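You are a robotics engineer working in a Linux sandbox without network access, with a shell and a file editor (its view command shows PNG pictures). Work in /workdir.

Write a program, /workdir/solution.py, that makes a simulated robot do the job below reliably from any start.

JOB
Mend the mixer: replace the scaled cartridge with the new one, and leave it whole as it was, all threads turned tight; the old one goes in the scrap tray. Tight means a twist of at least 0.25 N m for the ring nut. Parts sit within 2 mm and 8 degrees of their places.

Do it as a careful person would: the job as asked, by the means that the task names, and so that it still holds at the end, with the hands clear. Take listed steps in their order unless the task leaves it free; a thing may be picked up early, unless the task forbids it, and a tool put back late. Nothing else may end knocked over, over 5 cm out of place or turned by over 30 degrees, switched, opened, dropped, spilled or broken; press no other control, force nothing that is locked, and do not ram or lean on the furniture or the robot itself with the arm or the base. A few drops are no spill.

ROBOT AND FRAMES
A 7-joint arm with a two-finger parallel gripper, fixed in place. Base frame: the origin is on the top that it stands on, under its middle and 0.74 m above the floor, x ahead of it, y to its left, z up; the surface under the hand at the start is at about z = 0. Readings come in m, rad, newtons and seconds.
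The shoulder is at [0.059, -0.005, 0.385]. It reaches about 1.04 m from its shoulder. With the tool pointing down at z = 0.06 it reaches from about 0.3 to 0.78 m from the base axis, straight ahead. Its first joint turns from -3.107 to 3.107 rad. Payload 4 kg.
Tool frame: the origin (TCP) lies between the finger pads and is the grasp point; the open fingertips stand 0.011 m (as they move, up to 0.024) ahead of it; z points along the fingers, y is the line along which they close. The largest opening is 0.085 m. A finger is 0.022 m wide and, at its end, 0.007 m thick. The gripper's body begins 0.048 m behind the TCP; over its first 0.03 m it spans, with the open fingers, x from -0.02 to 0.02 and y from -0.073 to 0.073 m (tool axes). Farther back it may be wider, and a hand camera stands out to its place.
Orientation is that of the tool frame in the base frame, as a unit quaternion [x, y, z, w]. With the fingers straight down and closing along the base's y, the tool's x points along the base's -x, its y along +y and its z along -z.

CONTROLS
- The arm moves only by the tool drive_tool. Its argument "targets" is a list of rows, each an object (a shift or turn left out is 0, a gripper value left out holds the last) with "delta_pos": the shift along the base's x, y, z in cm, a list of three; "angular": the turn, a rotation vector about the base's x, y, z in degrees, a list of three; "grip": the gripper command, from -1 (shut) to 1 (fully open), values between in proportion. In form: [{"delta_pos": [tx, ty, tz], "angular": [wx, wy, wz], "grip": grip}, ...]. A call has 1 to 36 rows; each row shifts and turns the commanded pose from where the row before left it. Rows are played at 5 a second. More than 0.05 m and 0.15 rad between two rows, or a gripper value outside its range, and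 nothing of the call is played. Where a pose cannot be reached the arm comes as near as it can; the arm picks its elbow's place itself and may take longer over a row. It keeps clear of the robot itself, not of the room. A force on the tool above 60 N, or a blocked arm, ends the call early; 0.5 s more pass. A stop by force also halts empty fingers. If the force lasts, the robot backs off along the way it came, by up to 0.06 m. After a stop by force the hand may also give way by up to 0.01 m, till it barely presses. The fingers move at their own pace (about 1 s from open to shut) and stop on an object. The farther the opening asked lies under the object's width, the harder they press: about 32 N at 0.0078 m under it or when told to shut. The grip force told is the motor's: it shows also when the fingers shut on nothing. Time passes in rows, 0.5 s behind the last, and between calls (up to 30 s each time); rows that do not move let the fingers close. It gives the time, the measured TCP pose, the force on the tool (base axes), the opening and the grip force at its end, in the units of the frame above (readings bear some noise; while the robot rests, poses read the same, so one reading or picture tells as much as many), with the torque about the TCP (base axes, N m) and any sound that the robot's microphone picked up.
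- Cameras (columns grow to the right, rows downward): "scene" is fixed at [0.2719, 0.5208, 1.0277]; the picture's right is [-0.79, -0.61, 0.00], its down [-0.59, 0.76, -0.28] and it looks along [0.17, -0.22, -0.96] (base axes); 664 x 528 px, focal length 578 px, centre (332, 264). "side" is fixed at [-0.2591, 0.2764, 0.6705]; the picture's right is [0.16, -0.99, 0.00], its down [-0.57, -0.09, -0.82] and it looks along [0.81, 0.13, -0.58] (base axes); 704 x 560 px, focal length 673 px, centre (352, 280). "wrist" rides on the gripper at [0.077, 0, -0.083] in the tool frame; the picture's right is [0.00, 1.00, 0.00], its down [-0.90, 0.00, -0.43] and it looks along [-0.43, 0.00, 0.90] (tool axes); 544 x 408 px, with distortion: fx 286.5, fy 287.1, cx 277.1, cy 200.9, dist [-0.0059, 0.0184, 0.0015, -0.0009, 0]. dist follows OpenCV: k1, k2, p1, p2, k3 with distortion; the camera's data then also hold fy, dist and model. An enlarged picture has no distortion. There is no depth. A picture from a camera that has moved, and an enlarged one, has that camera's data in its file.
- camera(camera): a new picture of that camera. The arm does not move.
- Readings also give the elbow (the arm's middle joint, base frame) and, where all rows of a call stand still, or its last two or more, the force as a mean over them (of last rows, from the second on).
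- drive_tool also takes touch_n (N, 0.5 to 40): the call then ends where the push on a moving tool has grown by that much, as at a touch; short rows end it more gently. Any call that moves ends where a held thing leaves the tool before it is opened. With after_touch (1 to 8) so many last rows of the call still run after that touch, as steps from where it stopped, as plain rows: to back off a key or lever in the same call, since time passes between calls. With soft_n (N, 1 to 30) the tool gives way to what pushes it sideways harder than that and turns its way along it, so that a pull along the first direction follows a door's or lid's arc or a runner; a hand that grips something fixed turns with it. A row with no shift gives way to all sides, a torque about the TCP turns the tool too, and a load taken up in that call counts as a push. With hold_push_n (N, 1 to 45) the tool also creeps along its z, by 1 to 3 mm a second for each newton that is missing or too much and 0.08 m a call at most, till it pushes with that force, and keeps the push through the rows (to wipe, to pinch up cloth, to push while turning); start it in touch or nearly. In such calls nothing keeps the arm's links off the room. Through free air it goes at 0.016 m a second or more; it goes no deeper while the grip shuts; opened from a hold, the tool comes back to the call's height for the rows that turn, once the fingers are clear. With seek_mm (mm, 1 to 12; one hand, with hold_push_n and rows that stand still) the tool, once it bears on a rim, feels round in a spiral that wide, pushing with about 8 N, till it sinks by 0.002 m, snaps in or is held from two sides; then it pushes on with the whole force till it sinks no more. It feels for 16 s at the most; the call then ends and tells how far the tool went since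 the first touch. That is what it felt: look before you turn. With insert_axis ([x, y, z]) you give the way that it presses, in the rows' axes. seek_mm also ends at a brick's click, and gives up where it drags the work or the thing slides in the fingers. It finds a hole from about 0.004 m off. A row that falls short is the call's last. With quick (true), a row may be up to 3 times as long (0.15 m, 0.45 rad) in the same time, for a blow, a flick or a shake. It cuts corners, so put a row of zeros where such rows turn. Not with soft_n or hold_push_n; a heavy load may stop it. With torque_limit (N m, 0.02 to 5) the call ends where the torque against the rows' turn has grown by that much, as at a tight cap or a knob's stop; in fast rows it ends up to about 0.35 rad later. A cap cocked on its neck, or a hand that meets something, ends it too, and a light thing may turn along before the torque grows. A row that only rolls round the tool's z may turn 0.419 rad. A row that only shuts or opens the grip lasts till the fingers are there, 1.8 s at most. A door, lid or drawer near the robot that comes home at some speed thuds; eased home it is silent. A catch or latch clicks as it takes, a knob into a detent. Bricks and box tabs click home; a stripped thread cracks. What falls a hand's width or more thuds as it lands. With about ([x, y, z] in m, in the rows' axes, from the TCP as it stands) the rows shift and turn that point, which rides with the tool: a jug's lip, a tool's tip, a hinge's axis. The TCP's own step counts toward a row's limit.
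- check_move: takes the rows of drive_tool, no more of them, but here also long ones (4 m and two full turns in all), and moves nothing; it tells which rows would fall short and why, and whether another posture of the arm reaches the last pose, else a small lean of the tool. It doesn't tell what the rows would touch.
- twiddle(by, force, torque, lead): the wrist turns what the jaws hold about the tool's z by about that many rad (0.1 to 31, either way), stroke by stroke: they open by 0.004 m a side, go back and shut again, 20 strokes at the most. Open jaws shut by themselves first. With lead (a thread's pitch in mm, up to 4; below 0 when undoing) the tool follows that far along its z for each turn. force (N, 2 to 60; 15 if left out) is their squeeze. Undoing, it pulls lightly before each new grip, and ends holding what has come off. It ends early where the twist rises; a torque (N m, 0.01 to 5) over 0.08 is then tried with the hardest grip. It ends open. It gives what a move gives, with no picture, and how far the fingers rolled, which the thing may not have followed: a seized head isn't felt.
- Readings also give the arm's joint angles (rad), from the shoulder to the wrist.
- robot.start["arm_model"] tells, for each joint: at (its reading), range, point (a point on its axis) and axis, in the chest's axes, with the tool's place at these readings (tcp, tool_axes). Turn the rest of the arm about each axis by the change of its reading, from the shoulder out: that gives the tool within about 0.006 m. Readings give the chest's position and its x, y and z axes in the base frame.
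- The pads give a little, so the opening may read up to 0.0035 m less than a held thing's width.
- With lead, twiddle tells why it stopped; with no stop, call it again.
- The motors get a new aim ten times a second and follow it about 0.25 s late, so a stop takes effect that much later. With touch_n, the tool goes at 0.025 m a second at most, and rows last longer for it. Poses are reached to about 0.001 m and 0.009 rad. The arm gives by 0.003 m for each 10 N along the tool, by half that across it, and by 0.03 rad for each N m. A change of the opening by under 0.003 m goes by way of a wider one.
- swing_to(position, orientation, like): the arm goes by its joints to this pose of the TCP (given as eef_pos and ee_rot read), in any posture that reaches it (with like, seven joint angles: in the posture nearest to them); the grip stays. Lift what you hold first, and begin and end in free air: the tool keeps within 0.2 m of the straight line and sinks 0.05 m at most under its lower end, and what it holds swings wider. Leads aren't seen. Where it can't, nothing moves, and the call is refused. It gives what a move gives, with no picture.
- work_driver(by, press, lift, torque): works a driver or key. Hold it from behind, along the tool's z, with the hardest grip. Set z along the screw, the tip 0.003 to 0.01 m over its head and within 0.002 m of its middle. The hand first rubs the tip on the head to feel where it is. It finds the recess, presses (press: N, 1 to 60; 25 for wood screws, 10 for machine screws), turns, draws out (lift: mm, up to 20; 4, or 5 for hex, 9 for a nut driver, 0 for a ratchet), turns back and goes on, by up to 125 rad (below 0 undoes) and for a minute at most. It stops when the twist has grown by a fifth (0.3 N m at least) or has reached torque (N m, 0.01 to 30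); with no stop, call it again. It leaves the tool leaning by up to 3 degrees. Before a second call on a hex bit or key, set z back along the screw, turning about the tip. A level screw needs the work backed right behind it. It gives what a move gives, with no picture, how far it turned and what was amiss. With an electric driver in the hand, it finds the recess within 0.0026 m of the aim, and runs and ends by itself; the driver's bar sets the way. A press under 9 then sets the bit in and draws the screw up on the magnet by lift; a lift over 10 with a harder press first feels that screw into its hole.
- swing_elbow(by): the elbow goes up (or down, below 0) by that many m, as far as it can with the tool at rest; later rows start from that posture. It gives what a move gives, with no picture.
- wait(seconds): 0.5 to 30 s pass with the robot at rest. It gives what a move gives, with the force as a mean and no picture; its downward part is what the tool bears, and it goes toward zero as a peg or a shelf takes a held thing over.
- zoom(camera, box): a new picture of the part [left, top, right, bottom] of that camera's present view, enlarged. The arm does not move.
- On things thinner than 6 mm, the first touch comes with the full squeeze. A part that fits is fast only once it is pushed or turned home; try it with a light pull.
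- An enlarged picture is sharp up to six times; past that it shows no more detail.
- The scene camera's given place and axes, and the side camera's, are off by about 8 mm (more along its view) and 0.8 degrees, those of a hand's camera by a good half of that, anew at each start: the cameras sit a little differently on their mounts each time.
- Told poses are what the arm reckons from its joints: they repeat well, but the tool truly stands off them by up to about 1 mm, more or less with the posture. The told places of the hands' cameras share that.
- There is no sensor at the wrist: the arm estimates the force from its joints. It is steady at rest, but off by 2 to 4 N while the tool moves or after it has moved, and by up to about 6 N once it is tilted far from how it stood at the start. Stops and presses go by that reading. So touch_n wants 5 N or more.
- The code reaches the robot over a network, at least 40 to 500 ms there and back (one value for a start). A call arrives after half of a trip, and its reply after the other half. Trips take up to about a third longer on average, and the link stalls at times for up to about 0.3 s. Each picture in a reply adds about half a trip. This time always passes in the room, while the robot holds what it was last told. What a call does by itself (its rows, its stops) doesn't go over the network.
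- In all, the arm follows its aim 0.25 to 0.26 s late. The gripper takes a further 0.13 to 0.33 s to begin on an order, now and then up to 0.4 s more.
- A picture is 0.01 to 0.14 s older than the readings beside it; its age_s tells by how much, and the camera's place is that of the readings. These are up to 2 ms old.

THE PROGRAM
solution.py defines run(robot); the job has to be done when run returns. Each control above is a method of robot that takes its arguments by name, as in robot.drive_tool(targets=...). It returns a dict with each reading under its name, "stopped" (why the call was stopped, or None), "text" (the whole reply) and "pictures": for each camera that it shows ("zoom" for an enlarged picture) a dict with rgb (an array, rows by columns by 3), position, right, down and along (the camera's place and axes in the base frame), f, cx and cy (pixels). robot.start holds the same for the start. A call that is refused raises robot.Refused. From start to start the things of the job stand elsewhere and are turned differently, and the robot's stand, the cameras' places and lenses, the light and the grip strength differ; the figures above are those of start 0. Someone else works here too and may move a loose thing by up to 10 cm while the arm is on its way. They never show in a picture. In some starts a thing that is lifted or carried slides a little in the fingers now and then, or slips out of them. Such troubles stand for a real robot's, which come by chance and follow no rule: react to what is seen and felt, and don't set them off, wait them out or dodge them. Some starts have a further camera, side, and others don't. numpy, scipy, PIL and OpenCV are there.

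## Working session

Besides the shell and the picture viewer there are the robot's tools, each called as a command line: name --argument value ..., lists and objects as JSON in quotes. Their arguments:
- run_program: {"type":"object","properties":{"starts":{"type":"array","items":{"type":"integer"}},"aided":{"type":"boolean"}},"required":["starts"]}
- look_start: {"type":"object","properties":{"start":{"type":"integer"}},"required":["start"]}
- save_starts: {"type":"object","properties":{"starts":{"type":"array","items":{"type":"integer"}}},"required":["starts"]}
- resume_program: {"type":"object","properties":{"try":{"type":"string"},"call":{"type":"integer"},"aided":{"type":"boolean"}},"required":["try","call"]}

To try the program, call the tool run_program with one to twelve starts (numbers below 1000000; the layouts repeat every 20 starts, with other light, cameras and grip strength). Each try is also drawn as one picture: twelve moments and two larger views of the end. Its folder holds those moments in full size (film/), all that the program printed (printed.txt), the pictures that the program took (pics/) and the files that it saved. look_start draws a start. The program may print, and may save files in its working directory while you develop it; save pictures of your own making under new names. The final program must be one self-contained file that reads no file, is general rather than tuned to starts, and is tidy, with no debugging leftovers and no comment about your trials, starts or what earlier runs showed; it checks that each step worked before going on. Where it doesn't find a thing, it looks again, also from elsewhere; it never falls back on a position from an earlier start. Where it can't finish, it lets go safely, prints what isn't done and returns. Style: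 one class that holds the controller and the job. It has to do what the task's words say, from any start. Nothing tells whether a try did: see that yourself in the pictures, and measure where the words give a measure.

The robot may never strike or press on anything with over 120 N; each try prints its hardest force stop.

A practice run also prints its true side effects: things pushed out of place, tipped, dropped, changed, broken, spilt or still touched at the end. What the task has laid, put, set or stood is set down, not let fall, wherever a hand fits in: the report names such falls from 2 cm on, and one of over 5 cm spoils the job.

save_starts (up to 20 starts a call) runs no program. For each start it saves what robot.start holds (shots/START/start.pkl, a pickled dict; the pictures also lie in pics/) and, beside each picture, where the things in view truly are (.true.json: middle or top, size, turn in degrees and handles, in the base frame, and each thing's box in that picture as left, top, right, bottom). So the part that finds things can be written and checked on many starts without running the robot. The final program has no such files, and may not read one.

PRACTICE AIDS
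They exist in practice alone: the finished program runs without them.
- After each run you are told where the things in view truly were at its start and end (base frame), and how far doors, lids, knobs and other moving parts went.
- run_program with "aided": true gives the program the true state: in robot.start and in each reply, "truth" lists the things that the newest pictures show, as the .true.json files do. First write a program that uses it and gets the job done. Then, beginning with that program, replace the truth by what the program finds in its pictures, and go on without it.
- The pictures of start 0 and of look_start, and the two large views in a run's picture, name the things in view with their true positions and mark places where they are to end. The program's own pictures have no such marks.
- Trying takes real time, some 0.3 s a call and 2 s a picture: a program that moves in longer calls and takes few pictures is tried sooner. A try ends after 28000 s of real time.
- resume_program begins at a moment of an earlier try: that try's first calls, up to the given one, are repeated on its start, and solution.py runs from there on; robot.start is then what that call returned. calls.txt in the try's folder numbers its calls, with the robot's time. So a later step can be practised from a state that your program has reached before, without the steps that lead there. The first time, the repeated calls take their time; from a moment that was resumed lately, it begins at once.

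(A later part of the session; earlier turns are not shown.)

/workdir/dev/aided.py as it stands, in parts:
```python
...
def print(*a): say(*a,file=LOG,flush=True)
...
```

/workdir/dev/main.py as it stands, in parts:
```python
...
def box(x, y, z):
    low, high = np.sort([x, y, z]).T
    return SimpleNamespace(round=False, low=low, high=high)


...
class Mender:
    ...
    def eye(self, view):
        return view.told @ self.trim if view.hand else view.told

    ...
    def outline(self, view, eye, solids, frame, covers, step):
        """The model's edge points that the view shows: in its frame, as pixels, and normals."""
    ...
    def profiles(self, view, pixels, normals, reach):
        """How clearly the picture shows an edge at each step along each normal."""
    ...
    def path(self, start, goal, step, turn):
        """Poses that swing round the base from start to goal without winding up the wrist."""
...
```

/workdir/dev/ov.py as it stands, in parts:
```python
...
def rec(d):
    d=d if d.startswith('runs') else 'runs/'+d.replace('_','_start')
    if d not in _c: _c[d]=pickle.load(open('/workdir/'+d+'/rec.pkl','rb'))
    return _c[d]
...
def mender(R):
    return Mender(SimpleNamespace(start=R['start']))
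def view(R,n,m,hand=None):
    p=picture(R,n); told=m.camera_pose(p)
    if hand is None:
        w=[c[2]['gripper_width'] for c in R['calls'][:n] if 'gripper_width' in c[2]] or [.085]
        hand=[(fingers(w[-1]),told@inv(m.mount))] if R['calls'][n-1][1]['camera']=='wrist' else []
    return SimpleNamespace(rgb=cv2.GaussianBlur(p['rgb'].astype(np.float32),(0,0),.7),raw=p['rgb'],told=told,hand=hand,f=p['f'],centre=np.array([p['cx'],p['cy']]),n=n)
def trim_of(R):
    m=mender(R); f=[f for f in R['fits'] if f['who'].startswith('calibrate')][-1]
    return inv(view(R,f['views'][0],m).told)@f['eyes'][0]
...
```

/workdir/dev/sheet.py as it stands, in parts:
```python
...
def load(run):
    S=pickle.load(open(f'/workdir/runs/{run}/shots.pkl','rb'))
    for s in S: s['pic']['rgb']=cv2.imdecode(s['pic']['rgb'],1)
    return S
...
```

View /workdir/pics/a.png

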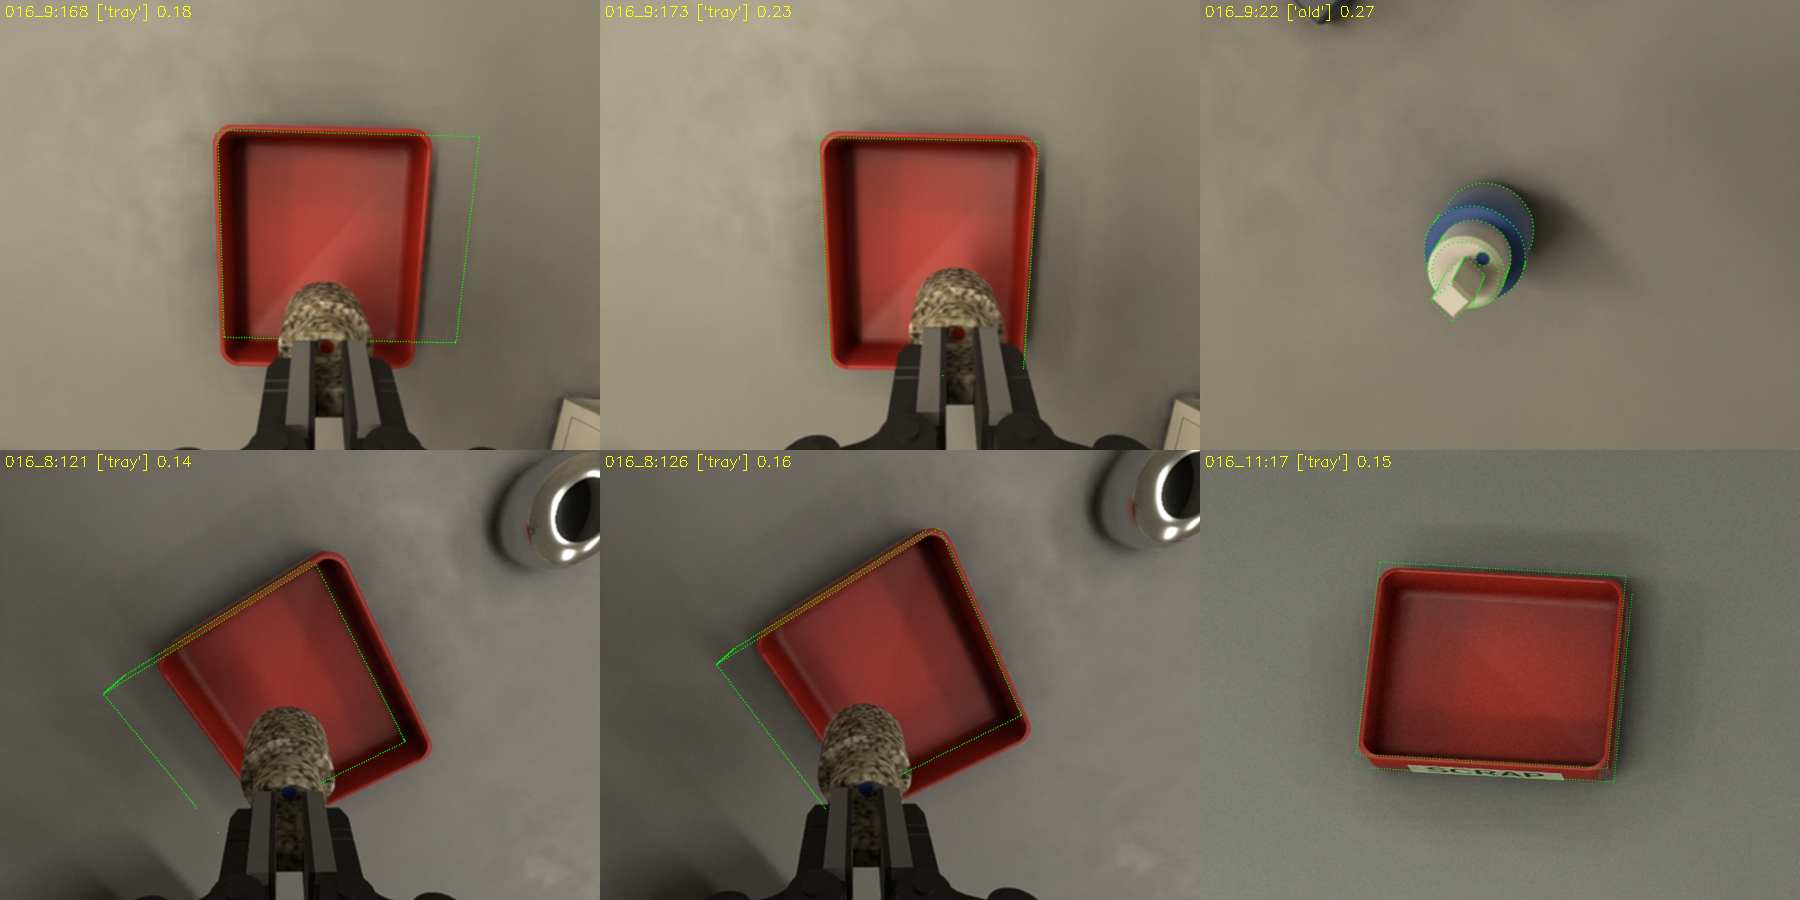

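```bash
cd /workdir; grep -vE "LOOK|sight_mixer" runs/016_start9/log.txt | sed -E 's/ q=\[[^]]*\]//; s/ cpu=.*//' | awk '/FIT/{n=$2} !/FIT/{if ($1+0>0) n=$1} n>=222 && n<=250' | cut -c1-200; echo; grep -vE "LOOK|sight_mixer" runs/016_start10/log.txt | sed -E 's/ q=\[[^]]*\]//; s/ cpu=.*//' | awk '/FIT/{n=$2} !/FIT/{if ($1+0>0) n=$1} n>=98 && n<=112 || n>=118 && n<=160' | cut -c1-180
```

```text
222 inspect<pick<put_on t=327.1 p=[0.5501 0.06   0.1996] psi=0.5 lean=-0.2 F=[0.3, 1.0, -0.5] Tz=0.01 w=0.07  
   FIT 224 inspect<pick<put_on ['new'] score=0.198 at=[0.5499 0.0607 0.078 ] d=[ 0.3 -0.   3. ] [ 0.1  0.2 -0.3] err=[-1.  -0.2  3. ] yaw=-1 tilt=0.2/0
225 hop<pick<put_on t=329.0 p=[0.5506 0.0612 0.1995] psi=0.0 lean=-0.1 F=[0.6, 0.4, 0.2] Tz=-0.04 w=0.034  
226 hop<pick<put_on t=329.8 p=[0.5507 0.0612 0.1963] psi=0.0 lean=0.0 F=[0.6, 0.5, 0.7] Tz=0.08 w=0.034  
227 pick<put_on<logged t=332.2 p=[0.5501 0.0613 0.1608] psi=0.0 lean=-0.1 F=[0.8, -0.6, 2.0] Tz=0.02 w=0.034  
228 set_fingers<take_hold<pick t=333.9 p=[0.5501 0.0612 0.161 ] psi=0.0 lean=-0.1 F=[0.7, -1.4, 1.9] Tz=0.01 w=0.0089  
229 pick<put_on<logged t=336.1 p=[0.5507 0.0613 0.1977] psi=0.0 lean=-0.1 F=[0.0, -0.8, -2.6] Tz=-0.1 w=0.0089  
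230 hop<seat<put_on t=336.9 p=[0.5504 0.0611 0.2179] psi=0.0 lean=-0.1 F=[0.6, 1.8, -2.4] Tz=-0.04 w=0.0089  
231 hop<seat<put_on t=337.7 p=[0.5505 0.0611 0.2176] psi=0.0 lean=-0.1 F=[0.3, 1.8, -1.6] Tz=-0.06 w=0.0089  
   FIT 232 check_hold<seat<put_on ['new'] score=0.287 at=[0.5502 0.0611 0.1344] d=[-1.   0.2 -0.3] [0.1 0.1 0. ] err=[0.5 0.3 3.4] yaw=-0 tilt=0.4/1
   FIT 232 check_hold<seat<put_on ['new'] score=0.298 at=[0.5498 0.061  0.1329] d=[-1.   0.6 -1.8] [-0.3  0.1 -0. ] err=[-0.2  0.2  1.9] yaw=-0 tilt=0.3/1
234 seat<put_on<logged t=339.0 p=[0.5499 0.0614 0.2183] psi=0.5 lean=0.5 F=[0.9, 1.6, -2.5] Tz=-0.12 w=0.0089  
235 press_home<seat<put_on t=340.8 p=[0.5505 0.0615 0.193 ] psi=0.5 lean=0.5 F=[0.2, 0.1, -0.9] Tz=0.07 w=0.0089  
236 settle<press_home<seat t=341.8 p=[0.55   0.0612 0.1944] psi=0.0 lean=0.2 F=[0.4, 0.9, -1.6] Tz=0.05 w=0.0089  
237 settle<press_home<seat t=342.6 p=[0.55   0.0614 0.1926] psi=0.6 lean=-0.1 F=[0.2, -0.1, -1.0] Tz=0.07 w=0.0089  
238 settle<press_home<seat t=343.4 p=[0.5499 0.0614 0.1935] psi=0.0 lean=0.2 F=[0.9, -0.1, -1.0] Tz=0.06 w=0.0089  
239 press_home<seat<put_on t=346.9 p=[0.5496 0.0606 0.1608] psi=0.0 lean=0.2 F=[0.6, 0.3, 1.9] Tz=-0.03 w=0.0089 stopped in row 13: the force on the tool changed by as much as was asked; the commanded
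240 press_home<seat<put_on t=348.4 p=[0.5497 0.0607 0.1608] psi=0.5 lean=0.1 F=[-0.3, 1.0, 1.2] Tz=-0.01 w=0.0089 stopped in row 3: the force on the tool changed by as much as was asked; the commanded
241 press_home<seat<put_on t=358.0 p=[0.5478 0.0575 0.1614] psi=1.5 lean=1.6 F=[1.4, 2.3, 0.3] Tz=0.12 w=0.0092 stopped in row 3: it sank and bears again, or is held from two sides; the commanded pose
242 seat<put_on<logged t=361.0 p=[0.5479 0.0575 0.2182] psi=1.6 lean=1.3 F=[-0.5, 0.0, 0.4] Tz=-0.11 w=0.0092  
243 hop<seat<put_on t=361.9 p=[0.5503 0.0606 0.2178] psi=0.5 lean=-0.1 F=[-0.4, 0.3, 0.9] Tz=-0.01 w=0.0092  
   FIT 244 check_hold<seat<put_on ['new'] score=0.276 at=[0.5503 0.0611 0.1343] d=[ 0.7 -0.1 -0.1] [-0.1 -0.3  0. ] err=[ 0.5 -0.1  2.3] yaw=-1 tilt=0.4/1
   FIT 244 check_hold<seat<put_on ['new'] score=0.288 at=[0.5501 0.0612 0.1332] d=[ 0.7  0.1 -1.3] [-0.6 -0.5 -0. ] err=[-0.1 -0.2  1.2] yaw=-1 tilt=0.6/1
246 seat<put_on<logged t=363.2 p=[0.5502 0.0603 0.2177] psi=0.5 lean=-0.3 F=[0.7, 1.4, 1.6] Tz=0.02 w=0.0092  
247 press_home<seat<put_on t=365.8 p=[0.5503 0.0602 0.1936] psi=0.5 lean=-0.3 F=[0.6, 0.9, 0.7] Tz=-0.01 w=0.0092  
248 settle<press_home<seat t=366.6 p=[0.5504 0.0604 0.1937] psi=0.6 lean=0.1 F=[0.7, 1.1, 0.0] Tz=-0.09 w=0.0092  
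249 press_home<seat<put_on t=370.0 p=[0.5505 0.0604 0.1608] psi=0.5 lean=0.1 F=[-1.9, 1.5, 2.1] Tz=0.01 w=0.0089 stopped in row 13: the force on the tool changed by as much as was asked; the commanded
250 press_home<seat<put_on t=371.5 p=[0.5507 0.0602 0.1608] psi=0.1 lean=-0.2 F=[-1.3, 0.3, 2.8] Tz=-0.01 w=0.0089 stopped in row 3: the force on the tool changed by as much as was asked; the commande

98 unscrew<pick<take_off t=160.4 p=[ 0.5001 -0.0899  0.1282] psi=79.0 lean=0.2 F=[0.5, 4.2, -0.7] Tz=0.16 w=0.046  
99 unscrew<pick<take_off t=161.4 p=[ 0.4995 -0.0904  0.1315] psi=78.7 lean=0.2 F=[-0.3, 2.4, -0.9] Tz=0.0 w=0.046  
100 pick<take_off<logged t=164.4 p=[ 0.4995 -0.0905  0.1881] psi=78.6 lean=0.1 F=[-0.4, -0.6, -2.2] Tz=0.06 w=0.0092  
SETBACK the ring nut slipped out
101 set_fingers<let_go<<module> t=166.1 p=[ 0.4997 -0.0906  0.1878] psi=78.6 lean=0.1 F=[-0.3, -1.6, -0.7] Tz=0.11 w=0.07  
102 let_go<<module><_run_code t=166.9 p=[ 0.499  -0.0904  0.2001] psi=78.6 lean=0.1 F=[-0.2, 0.5, -1.1] Tz=0.11 w=0.07  
STEP take_off nut
103 inspect<pick<take_off t=167.7 p=[ 0.4991 -0.0904  0.1997] psi=78.6 lean=0.1 F=[0.8, 1.1, -1.0] Tz=0.1 w=0.07  
   FIT 105 inspect<pick<take_off ['nut'] score=0.189 at=[ 0.4995 -0.0905  0.1039] d=[-0.1  0.2  4.9] [-0.  -0.4 -0. ] err=[-0.5 -0.5  0.6] yaw=-176 tilt=0.4/0
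106 hop<reach_for_nut<unscrew t=168.8 p=[ 0.4997 -0.0903  0.2306] psi=78.6 lean=0.1 F=[-0.3, 2.1, -0.8] Tz=0.08 w=0.07  
107 hop<reach_for_nut<unscrew t=174.1 p=[ 0.4995 -0.0906  0.2297] psi=-101.6 lean=0.2 F=[0.0, 0.1, 0.2] Tz=0.1 w=0.0652  
108 hop<reach_for_nut<unscrew t=174.8 p=[ 0.4991 -0.0907  0.1974] psi=-101.4 lean=0.2 F=[-0.7, 0.5, 1.4] Tz=0.13 w=0.0652  
109 reach_for_nut<unscrew<pick t=178.4 p=[ 0.4995 -0.0906  0.1271] psi=-101.4 lean=0.2 F=[-1.0, 1.1, 0.6] Tz=0.23 w=0.0652  
110 set_fingers<take_hold<reach_for_nut t=180.3 p=[ 0.4998 -0.0903  0.1275] psi=-101.4 lean=0.2 F=[-1.2, 0.1, 0.2] Tz=0.19 w=0.0464  
111 unscrew<pick<take_off t=184.1 p=[ 0.4999 -0.0906  0.1283] psi=77.8 lean=0.2 F=[-0.2, 0.7, -0.2] Tz=-0.53 w=0.046  
112 unscrew<pick<take_off t=185.2 p=[ 0.4997 -0.0907  0.1325] psi=78.6 lean=0.0 F=[0.1, -0.2, -2.7] Tz=0.05 w=0.046  
118 lower<take_off<logged t=195.2 p=[0.6477 0.2098 0.0366] psi=33.8 lean=0.5 F=[-0.4, 2.0, -1.4] Tz=0.22 w=0.046  
119 lower<take_off<logged t=197.8 p=[0.6483 0.21   0.0252] psi=33.8 lean=0.5 F=[-0.9, 0.6, 0.4] Tz=0.17 w=0.046 stopped in row 10: the force on the tool changed by as much as was a
120 set_fingers<release<lower t=198.9 p=[0.6483 0.21   0.0251] psi=33.8 lean=0.5 F=[-1.1, 0.7, -0.2] Tz=0.17 w=0.0684  
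121 lower<take_off<logged t=200.1 p=[0.6475 0.2099 0.0749] psi=33.8 lean=0.5 F=[0.3, -0.2, 0.2] Tz=0.04 w=0.068  
STEP scrap
122 hop<inspect<pick t=201.5 p=[0.6476 0.2096 0.215 ] psi=33.8 lean=0.5 F=[0.0, -1.2, -0.9] Tz=0.22 w=0.068  
123 hop<inspect<pick t=205.2 p=[ 0.4988 -0.091   0.215 ] psi=-89.8 lean=-0.6 F=[-0.2, 0.6, 0.1] Tz=0.18 w=0.068  
124 hop<inspect<pick t=206.0 p=[ 0.4994 -0.0909  0.1998] psi=-89.6 lean=-0.5 F=[0.4, 1.9, -0.2] Tz=0.06 w=0.068  
125 inspect<pick<scrap t=206.8 p=[ 0.4994 -0.0909  0.2002] psi=-89.6 lean=-0.5 F=[0.0, 2.1, 0.2] Tz=0.04 w=0.068  
   FIT 127 inspect<pick<scrap ['old'] score=0.145 at=[ 0.4994 -0.0904  0.0736] d=[-0.   0.3 -1.4] [-0.2 -0.1  0.2] err=[-1.8 -0.5 -4.4] yaw=15 tilt=0.2/0
128 hop<pick<scrap t=208.1 p=[ 0.4987 -0.0904  0.2302] psi=-89.6 lean=-0.5 F=[0.6, -0.1, 0.5] Tz=0.1 w=0.068  
129 hop<pick<scrap t=211.0 p=[ 0.4984 -0.0899  0.2292] psi=0.6 lean=4.2 F=[-0.7, 2.3, 0.0] Tz=0.09 w=0.034  
130 hop<pick<scrap t=211.8 p=[ 0.4985 -0.0907  0.1918] psi=0.5 lean=4.2 F=[-0.4, 1.4, 1.3] Tz=0.19 w=0.034  
131 pick<scrap<logged t=213.9 p=[ 0.4982 -0.0909  0.1571] psi=0.5 lean=4.2 F=[-0.2, -0.5, 0.5] Tz=0.22 w=0.034  
132 set_fingers<take_hold<pick t=215.5 p=[ 0.4984 -0.0907  0.1568] psi=0.5 lean=4.2 F=[0.1, 2.1, -0.6] Tz=0.17 w=0.0092  
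133 pick<scrap<logged t=217.8 p=[ 0.4988 -0.0904  0.1985] psi=0.5 lean=4.2 F=[-1.2, 0.1, -1.4] Tz=0.03 w=0.0092  
134 hop<scrap<logged t=218.6 p=[ 0.4984 -0.0908  0.2137] psi=0.5 lean=4.2 F=[-1.1, 1.9, -0.5] Tz=0.07 w=0.0092  
135 hop<scrap<logged t=221.2 p=[ 0.7525 -0.0368  0.2128] psi=-0.1 lean=3.7 F=[-0.5, 0.7, -0.8] Tz=0.23 w=0.0 stopped in row 7: the held thing left the tool; the commanded pose is n
SETBACK the scaled cartridge slipped out
136 set_fingers<let_go<<module> t=223.2 p=[ 0.7525 -0.0369  0.213 ] psi=-0.1 lean=3.7 F=[-0.3, 1.2, 0.0] Tz=0.21 w=0.07  
137 let_go<<module><_run_code t=224.0 p=[ 0.7525 -0.0369  0.213 ] psi=-0.1 lean=3.7 F=[-0.2, 0.8, -0.2] Tz=0.21 w=0.07  
STEP scrap
138 hop<look_out<search t=224.9 p=[ 0.7209 -0.0367  0.2127] psi=0.0 lean=8.5 F=[-0.5, -0.1, 0.1] Tz=0.17 w=0.07  
139 hop<look_out<search t=225.7 p=[ 0.7212 -0.0368  0.2077] psi=0.0 lean=8.3 F=[-0.7, 1.0, -0.1] Tz=0.2 w=0.07  
   FIT 141 recognise<spot<search ['old'] score=0.188 at=[ 0.6727 -0.0675 -0.    ] d=[-1.3  7.2  0. ] [0.  0.  1.3] err=[-1.3 -0.5 -0. ] yaw=1 tilt=0.0/0
   FIT 141 recognise<spot<search ['old'] score=0.165 at=[ 0.6728 -0.0673 -0.    ] d=[-3.   6.6  0. ] [0.  0.  5.4] err=[-1.2 -0.3 -0. ] yaw=-10 tilt=0.0/0
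   FIT 141 recognise<spot<search ['old'] score=0.183 at=[ 0.6727 -0.0675 -0.    ] d=[-8.2 -1.6  0. ] [0.  0.  2.4] err=[-1.3 -0.5 -0. ] yaw=-88 tilt=0.0/0
   FIT 141 recognise<spot<search ['old'] score=0.174 at=[ 0.6727 -0.0674  0.    ] d=[-4.   4.4  0. ] [ 0.   0.  -1.2] err=[-1.3 -0.4  0. ] yaw=-31 tilt=0.0/0
   FIT 142 recognise<spot<search ['old'] score=0.047 at=[ 0.8164 -0.0238 -0.    ] d=[ 4.1 -2.9  0. ] [ 0.   0.  -0.7] err=[142.4  43.2  -0. ] yaw=-31 tilt=0.0/0
   FIT 142 recognise<spot<search ['old'] score=0.062 at=[ 0.8183 -0.0162 -0.    ] d=[4.  0.5 0. ] [0.  0.  0.5] err=[144.3  50.8  -0. ] yaw=-59 tilt=0.0/0
   FIT 142 recognise<spot<search ['old'] score=0.044 at=[ 0.8167 -0.0274 -0.    ] d=[-2.6 -3.9  0. ] [0.  0.  0.2] err=[142.7  39.6  -0. ] yaw=45 tilt=0.0/0
   FIT 142 recognise<spot<search ['old'] score=0.044 at=[ 0.8165 -0.0243 -0.    ] d=[ 6.1 -0.6  0. ] [0.  0.  0.4] err=[142.5  42.7  -0. ] yaw=-45 tilt=0.0/0
   FIT 143 recognise<spot<search ['old'] score=0.048 at=[ 0.6598  0.1635 -0.    ] d=[-0.3  3.5  0. ] [0. 0. 0.] err=[-14.2 230.5  -0. ] yaw=-30 tilt=0.0/0
   FIT 143 recognise<spot<search ['old'] score=0.049 at=[ 0.6601  0.1636 -0.    ] d=[ 2.2 -0.6  0. ] [0.  0.  0.4] err=[-13.9 230.6  -0. ] yaw=75 tilt=0.0/0
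   FIT 143 recognise<spot<search ['old'] score=0.049 at=[ 0.6599  0.1634 -0.    ] d=[-1.2  3.2  0. ] [0. 0. 0.] err=[-14.1 230.4  -0. ] yaw=-45 tilt=0.0/0
   FIT 143 recognise<spot<search ['old'] score=0.049 at=[ 0.6599  0.1635 -0.    ] d=[1.8 3.9 0. ] [0. 0. 0.] err=[-14.1 230.5  -0. ] yaw=-15 tilt=0.0/0
   FIT 144 recognise<spot<search ['old'] score=0.094 at=[ 0.6654  0.1771 -0.    ] d=[-0.3  1.5  0. ] [0.  0.  0.7] err=[ -8.6 244.1  -0. ] yaw=16 tilt=0.0/0
   FIT 144 recognise<spot<search ['old'] score=0.089 at=[ 0.6652  0.1771 -0.    ] d=[-1.5 -0.1  0. ] [0.  0.  0.1] err=[ -8.8 244.1  -0. ] yaw=-60 tilt=0.0/0
   FIT 144 recognise<spot<search ['old'] score=0.092 at=[ 0.6654  0.1772 -0.    ] d=[-1.3 -0.5  0. ] [0.  0.  0.1] err=[ -8.6 244.2  -0. ] yaw=-75 tilt=0.0/0
   FIT 144 recognise<spot<search ['old'] score=0.093 at=[ 0.6657  0.179  -0.    ] d=[1.2 1.  0. ] [0.  0.  0.7] err=[ -8.3 246.   -0. ] yaw=1 tilt=0.0/0
145 hop<pick<scrap t=228.6 p=[ 0.6723 -0.0669  0.2077] psi=1.4 lean=4.0 F=[-1.1, 1.3, -0.6] Tz=0.15 w=0.034  
146 hop<pick<scrap t=229.8 p=[ 0.6728 -0.0667  0.1187] psi=1.3 lean=3.8 F=[-0.6, 0.7, 0.1] Tz=0.04 w=0.034  
   FIT 147 confirm<pick<scrap ['old'] score=0.215 at=[ 0.6727 -0.0666 -0.    ] d=[ 0.8 -0.   0. ] [ 0.   0.  -0.7] err=[-1.3  0.4 -0. ] yaw=1 tilt=0.0/0
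148 pick<scrap<logged t=232.1 p=[ 0.6729 -0.066   0.0832] psi=0.8 lean=3.8 F=[1.5, 1.4, -0.3] Tz=0.35 w=0.034  
   FIT 149 confirm<pick<scrap ['old'] score=0.219 at=[ 0.6728 -0.0668 -0.    ] d=[-0.2 -0.1  0. ] [ 0.   0.  -0.1] err=[-1.2  0.2 -0. ] yaw=0 tilt=0.0/0
150 set_fingers<take_hold<pick t=234.0 p=[ 0.6728 -0.0661  0.0837] psi=0.8 lean=3.9 F=[0.8, 1.0, -0.1] Tz=0.24 w=0.0092  
151 pick<scrap<logged t=236.0 p=[ 0.6724 -0.0663  0.1139] psi=0.8 lean=3.9 F=[-0.2, -0.6, -0.6] Tz=0.01 w=0.0092  
152 hop<scrap<logged t=237.0 p=[ 0.6724 -0.066   0.1883] psi=0.8 lean=3.8 F=[0.0, 0.7, -1.7] Tz=0.14 w=0.0092  
153 hop<scrap<logged t=238.2 p=[ 0.7537 -0.0372  0.1869] psi=0.2 lean=3.6 F=[-2.0, 1.0, -0.8] Tz=0.19 w=0.0092  
154 hop<scrap<logged t=239.0 p=[ 0.7541 -0.0366  0.1576] psi=0.4 lean=3.6 F=[-0.6, 1.5, -1.2] Tz=-0.02 w=0.0092  
   FIT 156 recognise<spot<scrap ['tray'] score=0.238 at=[ 0.7669 -0.05    0.    ] d=[ 1.9 -2.9  0. ] [0.  0.  0.4] 
   FIT 156 recognise<spot<scrap ['tray'] score=0.231 at=[ 0.777  -0.0626  0.    ] d=[-0.8  0.9  0. ] [0.  0.  0.5] 
   FIT 156 recognise<spot<scrap ['tray'] score=0.233 at=[ 0.7668 -0.0499  0.    ] d=[0.8 2.7 0. ] [ 0.  0. -7.] 
   FIT 156 recognise<spot<scrap ['tray'] score=0.130 at=[ 0.7594 -0.0499  0.    ] d=[-1.7 -2.8  0. ] [0.  0.  7.8] 
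157 hop<scrap<logged t=240.7 p=[ 0.7541 -0.0367  0.1878] psi=0.4 lean=3.7 F=[-1.6, 0.9, 0.3] Tz=0.01 w=0.0092  
158 hop<scrap<logged t=241.4 p=[ 0.7487 -0.0482  0.1883] psi=0.4 lean=3.7 F=[-0.4, 0.9, -0.6] Tz=0.23 w=0.0092  
159 hop<scrap<logged t=242.2 p=[ 0.7502 -0.0489  0.1596] psi=0.2 lean=3.8 F=[-1.3, 0.2, 0.1] Tz=0.07 w=0.0088  
160 settle<hop<scrap t=243.0 p=[ 0.7485 -0.0486  0.157 ] psi=0.4 lean=3.7 F=[-0.7, 0.3, -1.0] Tz=0.06 w=0.0088  
```

```bash
cd /workdir; for n in lever dome nut; do for w in pick put_on; do echo -n "$n $w: "; cat runs/016_start*/log.txt | grep "inspect<$w.*'$n'" | sed -E 's/.* d=\[ *[-0-9.]+ +[-0-9.]+ +([-0-9.]+) *\].*tilt=([0-9.]+).*/\1(\2)/' | tr '\n' ' '; echo; done; done; for n in lever dome nut new old; do echo "$n hold err:"; cat runs/016_start*/log.txt | grep "check_hold.*'$n'" | sort -k2,2n -s | sed -E 's/.*score=([0-9.]+).* err=\[ *([-0-9.]+) +([-0-9.]+) +([-0-9.]+) *\] yaw=([-0-9]+) tilt=(.*) cpu.*/\4:\6/' | tr '\n' ' '; echo; done; cat runs/016_start*/log.txt | grep -o "heard: [a-z ,]*" | sort | uniq -c; grep -c "twist_holds" runs/016_start*/log.txt | tr '\n' ' '; for d in runs/016_start*; do echo; echo -n "$d: "; grep -E "tighten" $d/log.txt | grep -E "twist_holds|torque grew" | sed -E 's/.*psi=([-0-9.]+).*Tz=([-0-9.]+).*(torque grew).*/[\1 \2]/; s/.*Tz=([-0-9.]+).*/\1/' | tr '\n' ' '; echo -n " strokes $(grep -c 'take_hold<reach_for_nut' $d/log.txt)"; done
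```

```text
lever pick: -0.1(0.2) -0.1(0.4) -0.4(0.5) -0.8(0.7) -0.7(0.8) -0.2(0.4) -0.4(0.5) 0.6(1.0) -1.(0.7) 1.1(0.6) 1.8(0.4) 
lever put_on: 1.3(0.3) 1.3(0.8) 1.2(0.7) 1.6(0.5) 1.5(0.7) 1.6(0.3) 1.7(0.3) 0.6(0.6) 1.3(0.5) 
dome pick: 0.(0.0) 0.3(0.1) 0.1(0.2) 0.4(0.2) 0.3(0.2) 0.4(0.0) 0.8(0.1) 0.3(0.1) 0.4(0.1) 0.3(0.3) 0.5(0.3) 
dome put_on: 0.8(0.2) 0.6(0.2) 0.6(0.1) 0.4(0.1) 0.8(0.3) 0.7(0.3) 1.(0.3) 0.1(0.2) 0.4(0.1) 
nut pick: 0.3(0.3) 0.2(0.5) 4.9(0.4) 0.(0.4) 0.3(0.4) 0.6(0.5) 0.2(0.4) 0.9(0.1) 0.4(0.4) 0.7(0.2) 0.8(0.4) 0.8(0.2) 
nut put_on: -0.1(0.2) 0.1(0.2) -0.(0.1) 0.(0.0) 0.5(0.1) 0.6(0.2) 0.5(0.2) -0.2(0.2) 0.7(0.2) 
lever hold err:
1.4:0.2/2 1.2:0.4/2 0.5:0.1/1 -2.4:1.5/1 0.2:0.3/1 0.9:0.7/1 16.4:0.2/2 -0.4:6.5/2 1.7:0.6/2 -0.5:0.2/1 -2.9:2.2/1 1.1:0.3/1 2.:0.6/1 0.7:0.3/0 1.6:1.1/0 2.:0.1/1 1.1:0.1/1 -1.2:0.1/1 1.6:1.5/1 -0.:0.3/1 -0.4:0.8/1 0.1:0.1/0 0.8:1.1/0 2.3:0.3/2 1.5:0.9/2 0.3:0.1/0 0.6:0.7/0 2.9:0.2/3 1.6:1.9/3 -0.5:0.3/0 -0.3:0.4/0 0.2:0.2/0 0.5:0.5/0 0.5:0.5/0 1.6:1.4/0 0.8:0.3/0 1.5:0.8/0 0.3:0.4/1 0.6:0.7/1 0.:0.1/0 0.4:0.4/0 
dome hold err:
0.9:0.1/1 0.8:0.2/1 0.6:0.1/0 0.7:0.1/0 0.6:0.3/0 0.6:0.4/0 1.:0.3/0 1.1:0.4/0 0.7:0.3/0 0.8:0.3/0 1.:0.2/0 1.1:0.3/0 0.9:0.3/0 1.:0.3/0 1.5:0.3/0 1.4:0.4/0 0.7:0.3/0 0.6:0.4/0 0.5:0.4/0 0.6:0.4/0 0.5:0.9/1 1.1:1.0/1 1.:0.4/0 1.1:0.5/0 0.6:0.2/0 0.9:0.2/0 0.8:0.3/0 0.8:0.3/0 0.5:0.2/0 0.4:0.3/0 0.5:0.0/0 0.6:0.2/0 0.5:0.0/0 0.9:0.1/0 0.7:0.2/0 0.9:0.3/0 0.9:0.1/0 1.:0.1/0 0.8:0.2/0 1.1:0.2/0 
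nut hold err:
0.9:0.4/0 -0.2:0.4/0 0.1:0.1/0 0.:0.2/0 0.4:0.2/0 -0.1:0.2/0 0.6:0.6/0 0.3:0.7/0 6.5:0.2/0 0.7:0.2/0 0.6:0.5/0 0.4:0.5/0 0.8:0.4/0 0.6:0.5/0 1.1:0.3/0 0.6:0.1/0 1.2:0.3/0 0.9:0.4/0 0.3:0.5/0 -0.1:0.5/0 6.5:0.3/0 0.4:0.3/0 -0.2:0.5/0 -0.3:0.8/0 0.6:0.2/0 1.:0.4/0 0.5:0.1/0 0.5:0.1/0 0.2:0.1/0 0.1:0.3/0 0.6:0.5/0 1.:0.5/0 0.2:0.3/0 0.5:0.3/0 -0.3:0.4/0 0.1:0.5/0 -0.3:0.1/0 0.2:0.1/0 -0.3:0.4/0 0.2:0.3/0 
new hold err:
3.4:0.3/0 0.9:0.5/0 0.8:0.3/0 0.9:0.3/0 1.5:0.2/0 1.6:0.3/0 0.8:0.3/0 0.7:0.5/0 0.6:0.2/0 -3.3:0.3/0 0.9:0.2/0 1.1:0.2/0 0.9:0.4/1 1.2:0.5/1 0.6:0.7/0 1.1:0.7/0 1.1:0.2/0 1.3:0.2/0 0.4:0.5/0 0.3:0.6/0 4.3:0.3/0 1.7:0.4/0 4.1:0.0/0 1.4:0.3/0 1.1:0.4/0 2.5:0.5/0 3.:0.3/0 1.3:0.5/0 3.2:0.1/0 0.8:0.4/0 3.4:0.4/1 1.9:0.3/1 3.:0.1/0 0.9:0.4/0 2.5:0.2/0 0.7:0.7/0 2.3:0.4/1 1.2:0.6/1 1.5:0.3/1 0.7:0.4/1 2.6:0.5/0 0.6:0.3/0 2.8:0.4/1 1.7:0.3/1 2.3:0.4/0 1.4:0.3/0 2.:0.3/1 0.5:0.5/1 2.2:0.3/0 -0.1:0.5/0 1.6:0.1/0 2.8:0.8/0 3.3:0.2/0 1.8:0.2/0 2.7:0.3/1 1.5:0.4/1 2.4:0.2/1 1.4:0.6/1 2.2:1.2/2 1.3:1.5/2 0.8:0.4/1 0.8:0.1/1 3.6:0.1/0 2.1:0.4/0 2.7:0.2/0 1.4:0.5/0 
old hold err:
1.6:0.2/0 2.:0.3/0 2.9:0.7/0 7.9:1.5/0 1.:0.5/0 1.4:0.7/0 1.6:0.1/0 0.5:0.1/0 2.2:0.0/1 0.9:0.1/1 -3.2:0.6/1 1.5:0.4/1 7.5:0.2/1 3.2:0.9/1 1.4:0.0/0 1.4:0.0/0 1.6:0.1/0 1.9:0.1/0 2.8:0.1/0 1.8:0.4/0 2.2:0.5/1 0.8:0.4/1 0.3:0.3/0 1.1:0.3/0 1.1:0.4/0 6.:0.9/0 
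     11 heard: pop
      8 heard: snap
      1 heard: thud
runs/016_start0/log.txt:11 runs/016_start10/log.txt:3 runs/016_start11/log.txt:3 runs/016_start12/log.txt:3 runs/016_start2/log.txt:48 runs/016_start3/log.txt:6 runs/016_start4/log.txt:12 runs/016_start5/log.txt:0 runs/016_start6/log.txt:3 runs/016_start7/log.txt:3 runs/016_start8/log.txt:0 runs/016_start9/log.txt:0 
runs/016_start0: [107.8 -0.55] 0.29 0.65 0.55 0.4 0.33 0.39 0.29 -0.19 0.61 0.75 0.62  strokes 14
runs/016_start10: [54.5 -0.1] 0.62 0.87 0.77  strokes 15
runs/016_start11: [56.5 -0.54] 0.8 0.75 0.91  strokes 14
runs/016_start12: [51.3 -0.3] 0.74 0.78 0.65  strokes 14
runs/016_start2: [-34.8 -0.43] 0.36 0.35 0.4 0.22 0.3 0.05 0.0 0.01 0.62 0.35 -0.03 0.29 -0.06 0.12 0.43 0.31 0.29 0.25 0.27 0.04 -0.1 0.35 0.52 0.29 0.15 0.01 0.27 0.37 0.42 0.52 0.14 0.01 0.1 0.2 0.2 0.4 0.09 0.09 0.28 0.69 0.39 0.33 0.37 0.01 0.07 0.05 0.56 0.44  strokes 17
runs/016_start3: [71.4 -0.22] 0.06 0.23 0.22 0.38 0.59 0.72  strokes 14
runs/016_start4: [77.2 -0.45] 0.2 0.44 0.43 0.34 0.27 0.32 0.22 0.0 0.3 0.57 0.37 0.29  strokes 14
runs/016_start5:  strokes 0
runs/016_start6: [45.0 -0.15] 0.48 0.7 0.53  strokes 14
runs/016_start7: [48.7 0.14] 0.68 0.59 0.52  strokes 14
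runs/016_start8:  strokes 7
runs/016_start9:  strokes 7
```

```bash
cd /workdir; grep -L "heard: snap" runs/016_start*/log.txt; grep -H "check_hold.*'lever'" runs/016_start{3,2,12,10}/log.txt | sed -E 's/cpu.*//; s/runs.016_//; s/.log.txt//' | cut -c1-200;  python dev/ov.py pics/a.png 3 640 016_3:35 016_12:38 016_10:32 016_4:291 016_0:22 016_0:289
```

```text
runs/016_start12/log.txt
runs/016_start5/log.txt
runs/016_start8/log.txt
runs/016_start9/log.txt
start3:   FIT 35 check_hold<lower<take_off ['lever'] score=0.172 at=[0.649  0.1082 0.0457] d=[-0.2  0.9  0.6] [-0.  -0.2  1.3] err=[-0.7 -0.9  1.1] yaw=0 tilt=0.3/1 
start3:   FIT 35 check_hold<lower<take_off ['lever'] score=0.186 at=[0.6497 0.1082 0.0462] d=[0.5 0.8 1.1] [ 0.1 -1.   1.7] err=[-0.2 -0.7  2. ] yaw=1 tilt=0.6/1 
start3:   FIT 282 check_hold<seat<put_on ['lever'] score=0.190 at=[ 0.4991 -0.0417  0.1856] d=[ 0.1  0.8 -0.2] [ 0.1 -0.2 -0.5] err=[ 0.5 -1.4  0.2] yaw=-1 tilt=0.2/0 
start3:   FIT 282 check_hold<seat<put_on ['lever'] score=0.193 at=[ 0.4991 -0.0415  0.1857] d=[ 0.4  0.9 -0.1] [ 0.1 -0.6 -0.6] err=[ 0.6 -1.3  0.5] yaw=-1 tilt=0.5/0 
start2:   FIT 39 check_hold<lower<take_off ['lever'] score=0.192 at=[ 0.2326 -0.4509  0.0456] d=[-0.6  0.   0.7] [-0.   0.2  0.4] err=[-0.6 -0.3 -0. ] yaw=0 tilt=0.3/1 
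start2:   FIT 39 check_hold<lower<take_off ['lever'] score=0.200 at=[ 0.2323 -0.4506  0.0455] d=[-1.   0.   0.6] [-0.1  0.8  0.5] err=[-0.7 -0.1 -0.4] yaw=1 tilt=0.8/1 
start2:   FIT 341 check_hold<seat<put_on ['lever'] score=0.203 at=[ 0.0087 -0.4004  0.1846] d=[ 0.1  0.1 -0. ] [ 0.  -0.2  0.2] err=[-1.1 -0.7  0.3] yaw=1 tilt=0.4/1 
start2:   FIT 341 check_hold<seat<put_on ['lever'] score=0.205 at=[ 0.0089 -0.4005  0.1847] d=[0.3 0.1 0.1] [ 0.  -0.6  0.2] err=[-0.9 -0.7  0.6] yaw=1 tilt=0.7/1 
start12:   FIT 38 check_hold<lower<take_off ['lever'] score=0.147 at=[0.6759 0.1342 0.0453] d=[-0.7 -0.1  0.4] [-0.   0.1  0.5] err=[ 0.2 -0.5 -1.2] yaw=1 tilt=0.1/1 
start12:   FIT 38 check_hold<lower<take_off ['lever'] score=0.181 at=[0.6767 0.1343 0.0472] d=[ 0.1 -0.   2.3] [-0.  -1.5  1. ] err=[ 0.6 -0.1  1.6] yaw=1 tilt=1.5/1 
start12:   FIT 262 check_hold<seat<put_on ['lever'] score=0.200 at=[ 0.5512 -0.0409  0.185 ] d=[-1.1 -0.1  0.5] [0.  0.1 0.3] err=[1.2 0.5 2.3] yaw=-1 tilt=0.3/2 
start12:   FIT 262 check_hold<seat<put_on ['lever'] score=0.218 at=[ 0.5511 -0.0417  0.1845] d=[-1.9 -0.   0. ] [0.1 0.7 2. ] err=[ 0.1 -0.2  1.5] yaw=1 tilt=0.9/2 
start10:   FIT 32 check_hold<lower<take_off ['lever'] score=0.174 at=[0.6228 0.085  0.0456] d=[-0.9  0.4  0.9] [ 0.  -0.1  1.4] err=[-1.   0.1  0.2] yaw=1 tilt=0.3/1 
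start10:   FIT 32 check_hold<lower<take_off ['lever'] score=0.189 at=[0.6233 0.085  0.046 ] d=[-0.4  0.3  1.3] [ 0.1 -0.6  1.6] err=[-0.6  0.3  0.9] yaw=1 tilt=0.7/1 
start10:   FIT 308 check_hold<seat<put_on ['lever'] score=0.219 at=[ 0.4991 -0.0912  0.1863] d=[-0.2  0.5  0.3] [ 0.1 -0.3 -0.6] err=[ 0.3 -0.9  0.8] yaw=-0 tilt=0.3/0 
start10:   FIT 308 check_hold<seat<put_on ['lever'] score=0.231 at=[ 0.4991 -0.0907  0.1865] d=[0.3 0.5 0.6] [ 0.1 -0.9 -0.8] err=[ 0.3 -0.6  1.5] yaw=-0 tilt=0.8/0 
```

View /workdir/pics/a.png

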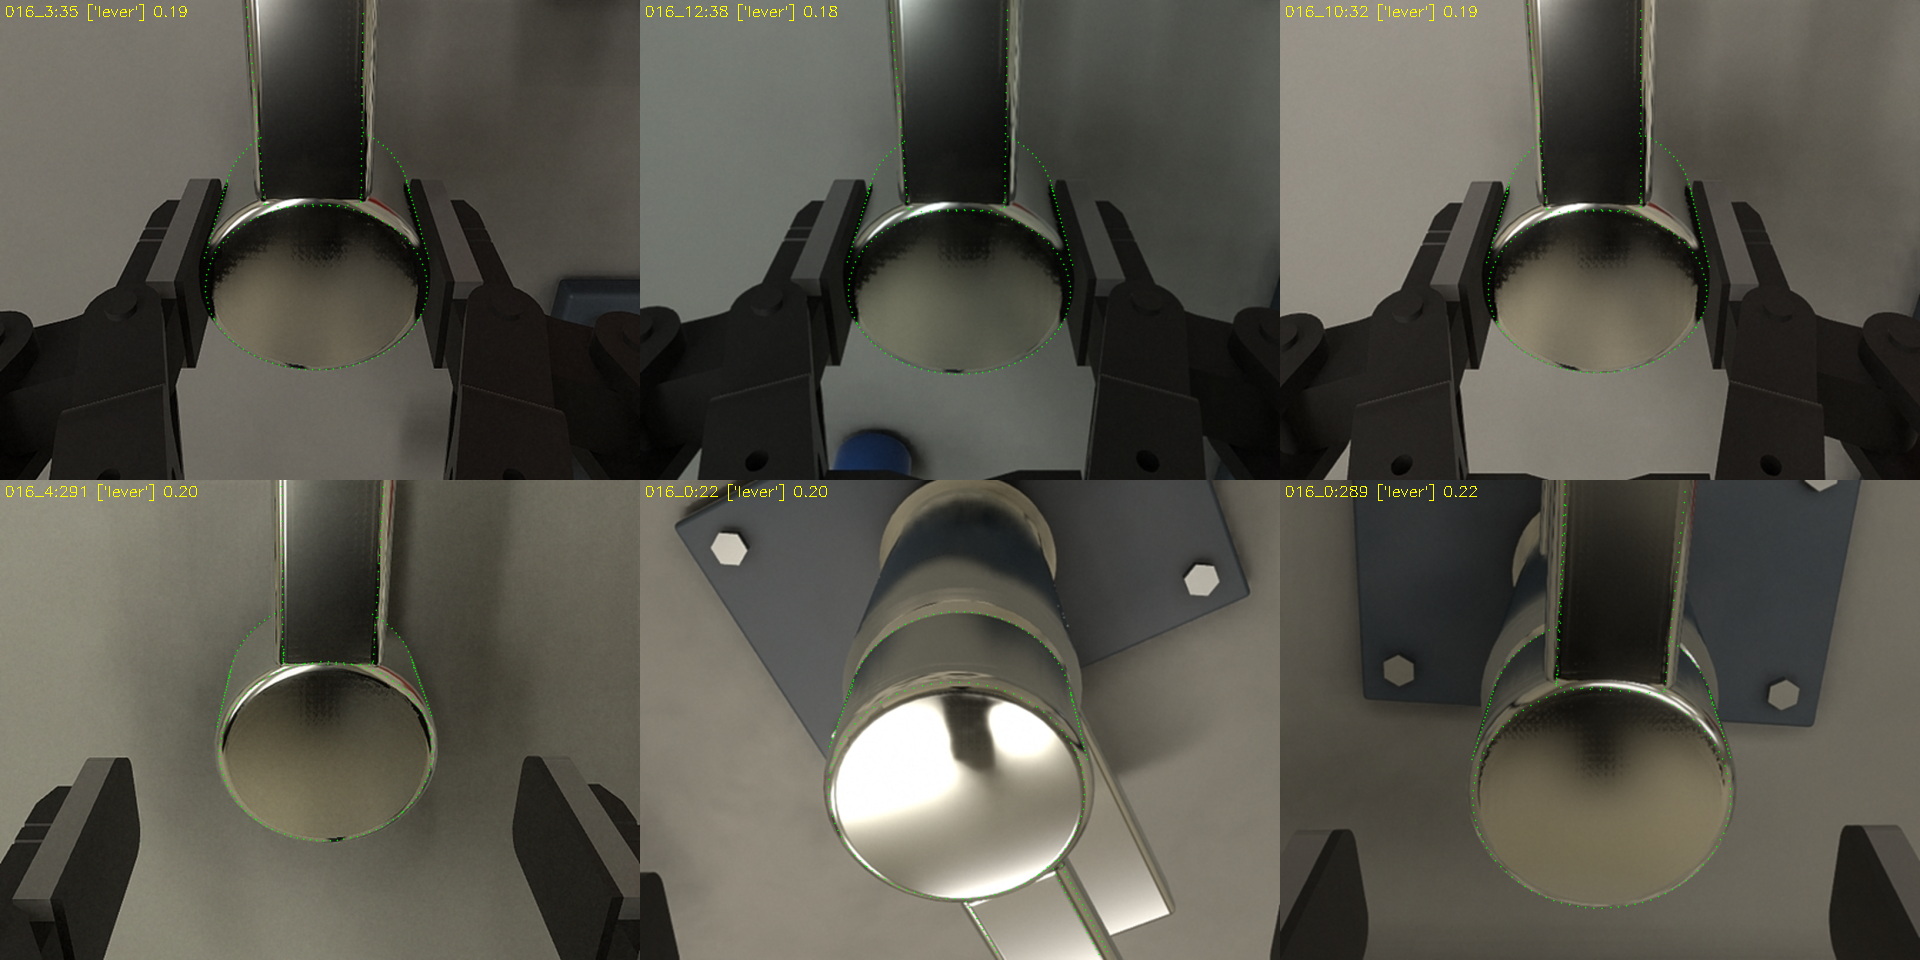

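```bash
cd /workdir; grep -vE "LOOK|FIT" runs/016_start12/log.txt | awk '$1>=237 && $1<=244' | sed -E 's/ q=\[[^]]*\]//' | cut -c1-260; python - <<'E'
import pickle
R=pickle.load(open('runs/016_start12/rec.pkl','rb'))
for i,(k,a,r) in enumerate(R['calls']):
    if 'heard' in r['text']: print(i+1,k,[l for l in r['text'].split('\n') if 'heard' in l])
print(R['calls'][239][2].keys()); print(R['calls'][239][2]['text'])
E
cat > dev/t_lev.py <<'E'
import sys,glob; sys.path.insert(0,'/workdir/dev')
from ov import *
np.set_printoptions(precision=4,suppress=True,linewidth=200)
D=[]
for d in sorted(glob.glob('runs/01[56]_start*')):
    R=rec(d); m=mender(R); seen=set()
    for f in R['fits']:
        if f['name']==['lever'] and f['who'].startswith(('confirm','recognise')) and f['score']>.19 and f['views'][0] not in seen:
            m.trim=trim_of(R); seen.add(f['views'][0]); D.append([m,view(R,f['views'][0],m),f['pose']])
print(len(D))
def sc(solids,idx):
    out=[]
    for m,v,P in D:
        pts,px,nr=m.outline(v,m.eye(v),solids,P,(),.002)
        keep=idx(pts)
        if keep.sum()>2: out.append(m.profiles(v,px[keep],nr[keep],2)[:,1:4].mean())
    return np.mean(out) if out else 0
print('side edges: rows z, cols half width')
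W=np.arange(.008,.0121,.0004); print(W)
for z in np.arange(.024,.0321,.001):
    print('%.3f'%z,np.array([sc([box((.024,.085),(-w,w),(z-.0002,z))],lambda p:(abs(p[:,2]-z)<1e-6)&(p[:,0]>.025)&(p[:,0]<.084)) for w in W]).round(2))
X=np.arange(.086,.0921,.0005);print(X)
for z in (.026,.028,.030):
    print('%.3f'%z,np.array([sc([box((.024,x),(-.008,.008),(z-.0002,z))],lambda p:(abs(p[:,2]-z)<1e-6)&(abs(p[:,0]-x)<1e-6)) for x in X]).round(2))
E
OMP_NUM_THREADS=1 timeout 550 python dev/t_lev.py
```

```text
237 seat<put_on<logged t=460.6 p=[ 0.5514 -0.0406  0.2077] psi=0.5 lean=-0.5 F=[0.4, 1.7, -0.9] Tz=0.08 w=0.052  
238 press_home<seat<put_on t=464.1 p=[ 0.5514 -0.0401  0.1437] psi=0.5 lean=-0.1 F=[1.2, 0.9, 0.3] Tz=0.23 w=0.0517  
239 press_home<seat<put_on t=466.4 p=[ 0.5518 -0.0405  0.1355] psi=0.6 lean=-0.3 F=[0.9, 0.3, 0.7] Tz=0.04 w=0.0517 stopped in row 7: the force on the tool changed by as much as was asked; the commanded pose now lies on the ro 
240 press_home<seat<put_on t=468.1 p=[ 0.5519 -0.0406  0.1353] psi=0.1 lean=-0.3 F=[0.8, -0.1, 1.2] Tz=0.16 w=0.0517 stopped in row 4: the force on the tool changed by as much as was asked; the commanded pose now lies on the ro 
241 press_home<seat<put_on t=476.7 p=[ 0.5499 -0.0402  0.1182] psi=0.2 lean=1.3 F=[0.6, 1.2, 1.8] Tz=0.27 w=0.0517 stopped in row 3: it sank and bears again, or is held from two sides; the commanded pose is now the measured o ['the tool went since the first to
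242 set_fingers<release<seat t=478.4 p=[ 0.5499 -0.0402  0.1181] psi=0.2 lean=1.3 F=[0.4, 0.4, 0.6] Tz=0.27 w=0.0734  
243 inspect<put_on<logged t=479.9 p=[ 0.5497 -0.0397  0.2002] psi=0.2 lean=1.3 F=[1.4, 0.0, -2.4] Tz=0.22 w=0.0734  
55 drive_tool ['heard: pop']
dict_keys(['stopped', 'text', 't', 'eef_pos', 'ee_rot', 'contact_force', 'ft_torque', 'gripper_width', 'finger_force', 'joint angles', 'elbow', "joints allow a turn about the tool's z of", 'chest position', 'chest axes', 'stopped in row 4', 'truth', 'pictures'])
t: 468.1
eef_pos: [0.5519, -0.0406, 0.1353]
ee_rot: [1.0, 0.001, -0.003, -0.003]
contact_force: [0.8, -0.1, 1.2]
ft_torque: [0.03, 0.15, 0.16]
gripper_width: 0.0517
finger_force: 36.1
joint angles: [-0.466, 0.883, -0.63, 1.655, 0.653, 0.831, -0.445]
elbow: [0.3463, -0.1509, 0.6549]
joints allow a turn about the tool's z of: [4.014, -3.84]
chest position: [0.0, -0.0, 0.3847]
chest axes: [[1.0, 0.0, 0.0], [0.0, 1.0, 0.0], [0.0, 0.0, 1.0]]
stopped in row 4: the force on the tool changed by as much as was asked; the commanded pose now lies on the row's line, as far along as the tool got
38
side edges: rows z, cols half width
[0.008  0.0084 0.0088 0.0092 0.0096 0.01   0.0104 0.0108 0.0112 0.0116 0.012 ]
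0.024 [0.08 0.11 0.14 0.18 0.17 0.14 0.13 0.1  0.09 0.07 0.04]
0.025 [0.08 0.12 0.15 0.19 0.17 0.14 0.12 0.09 0.08 0.07 0.03]
0.026 [0.09 0.13 0.16 0.2  0.17 0.13 0.11 0.09 0.08 0.06 0.03]
0.027 [0.1  0.14 0.17 0.22 0.16 0.11 0.09 0.08 0.08 0.06 0.02]
0.028 [0.11 0.14 0.2  0.22 0.15 0.1  0.09 0.08 0.08 0.05 0.02]
0.029 [0.11 0.15 0.22 0.22 0.13 0.1  0.08 0.08 0.08 0.04 0.02]
0.030 [0.12 0.16 0.23 0.2  0.12 0.09 0.07 0.08 0.08 0.03 0.02]
0.031 [0.12 0.17 0.23 0.18 0.11 0.09 0.07 0.08 0.06 0.03 0.02]
0.032 [0.12 0.18 0.22 0.16 0.12 0.08 0.07 0.08 0.05 0.03 0.03]
[0.086  0.0865 0.087  0.0875 0.088  0.0885 0.089  0.0895 0.09   0.0905 0.091  0.0915 0.092 ]
0.026 [0.07 0.11 0.11 0.08 0.12 0.27 0.3  0.14 0.01 0.   0.   0.01 0.01]
0.028 [0.05 0.1  0.12 0.1  0.1  0.25 0.29 0.17 0.01 0.   0.   0.   0.01]
0.030 [0.04 0.1  0.12 0.11 0.09 0.23 0.29 0.21 0.03 0.   0.   0.   0.01]
```

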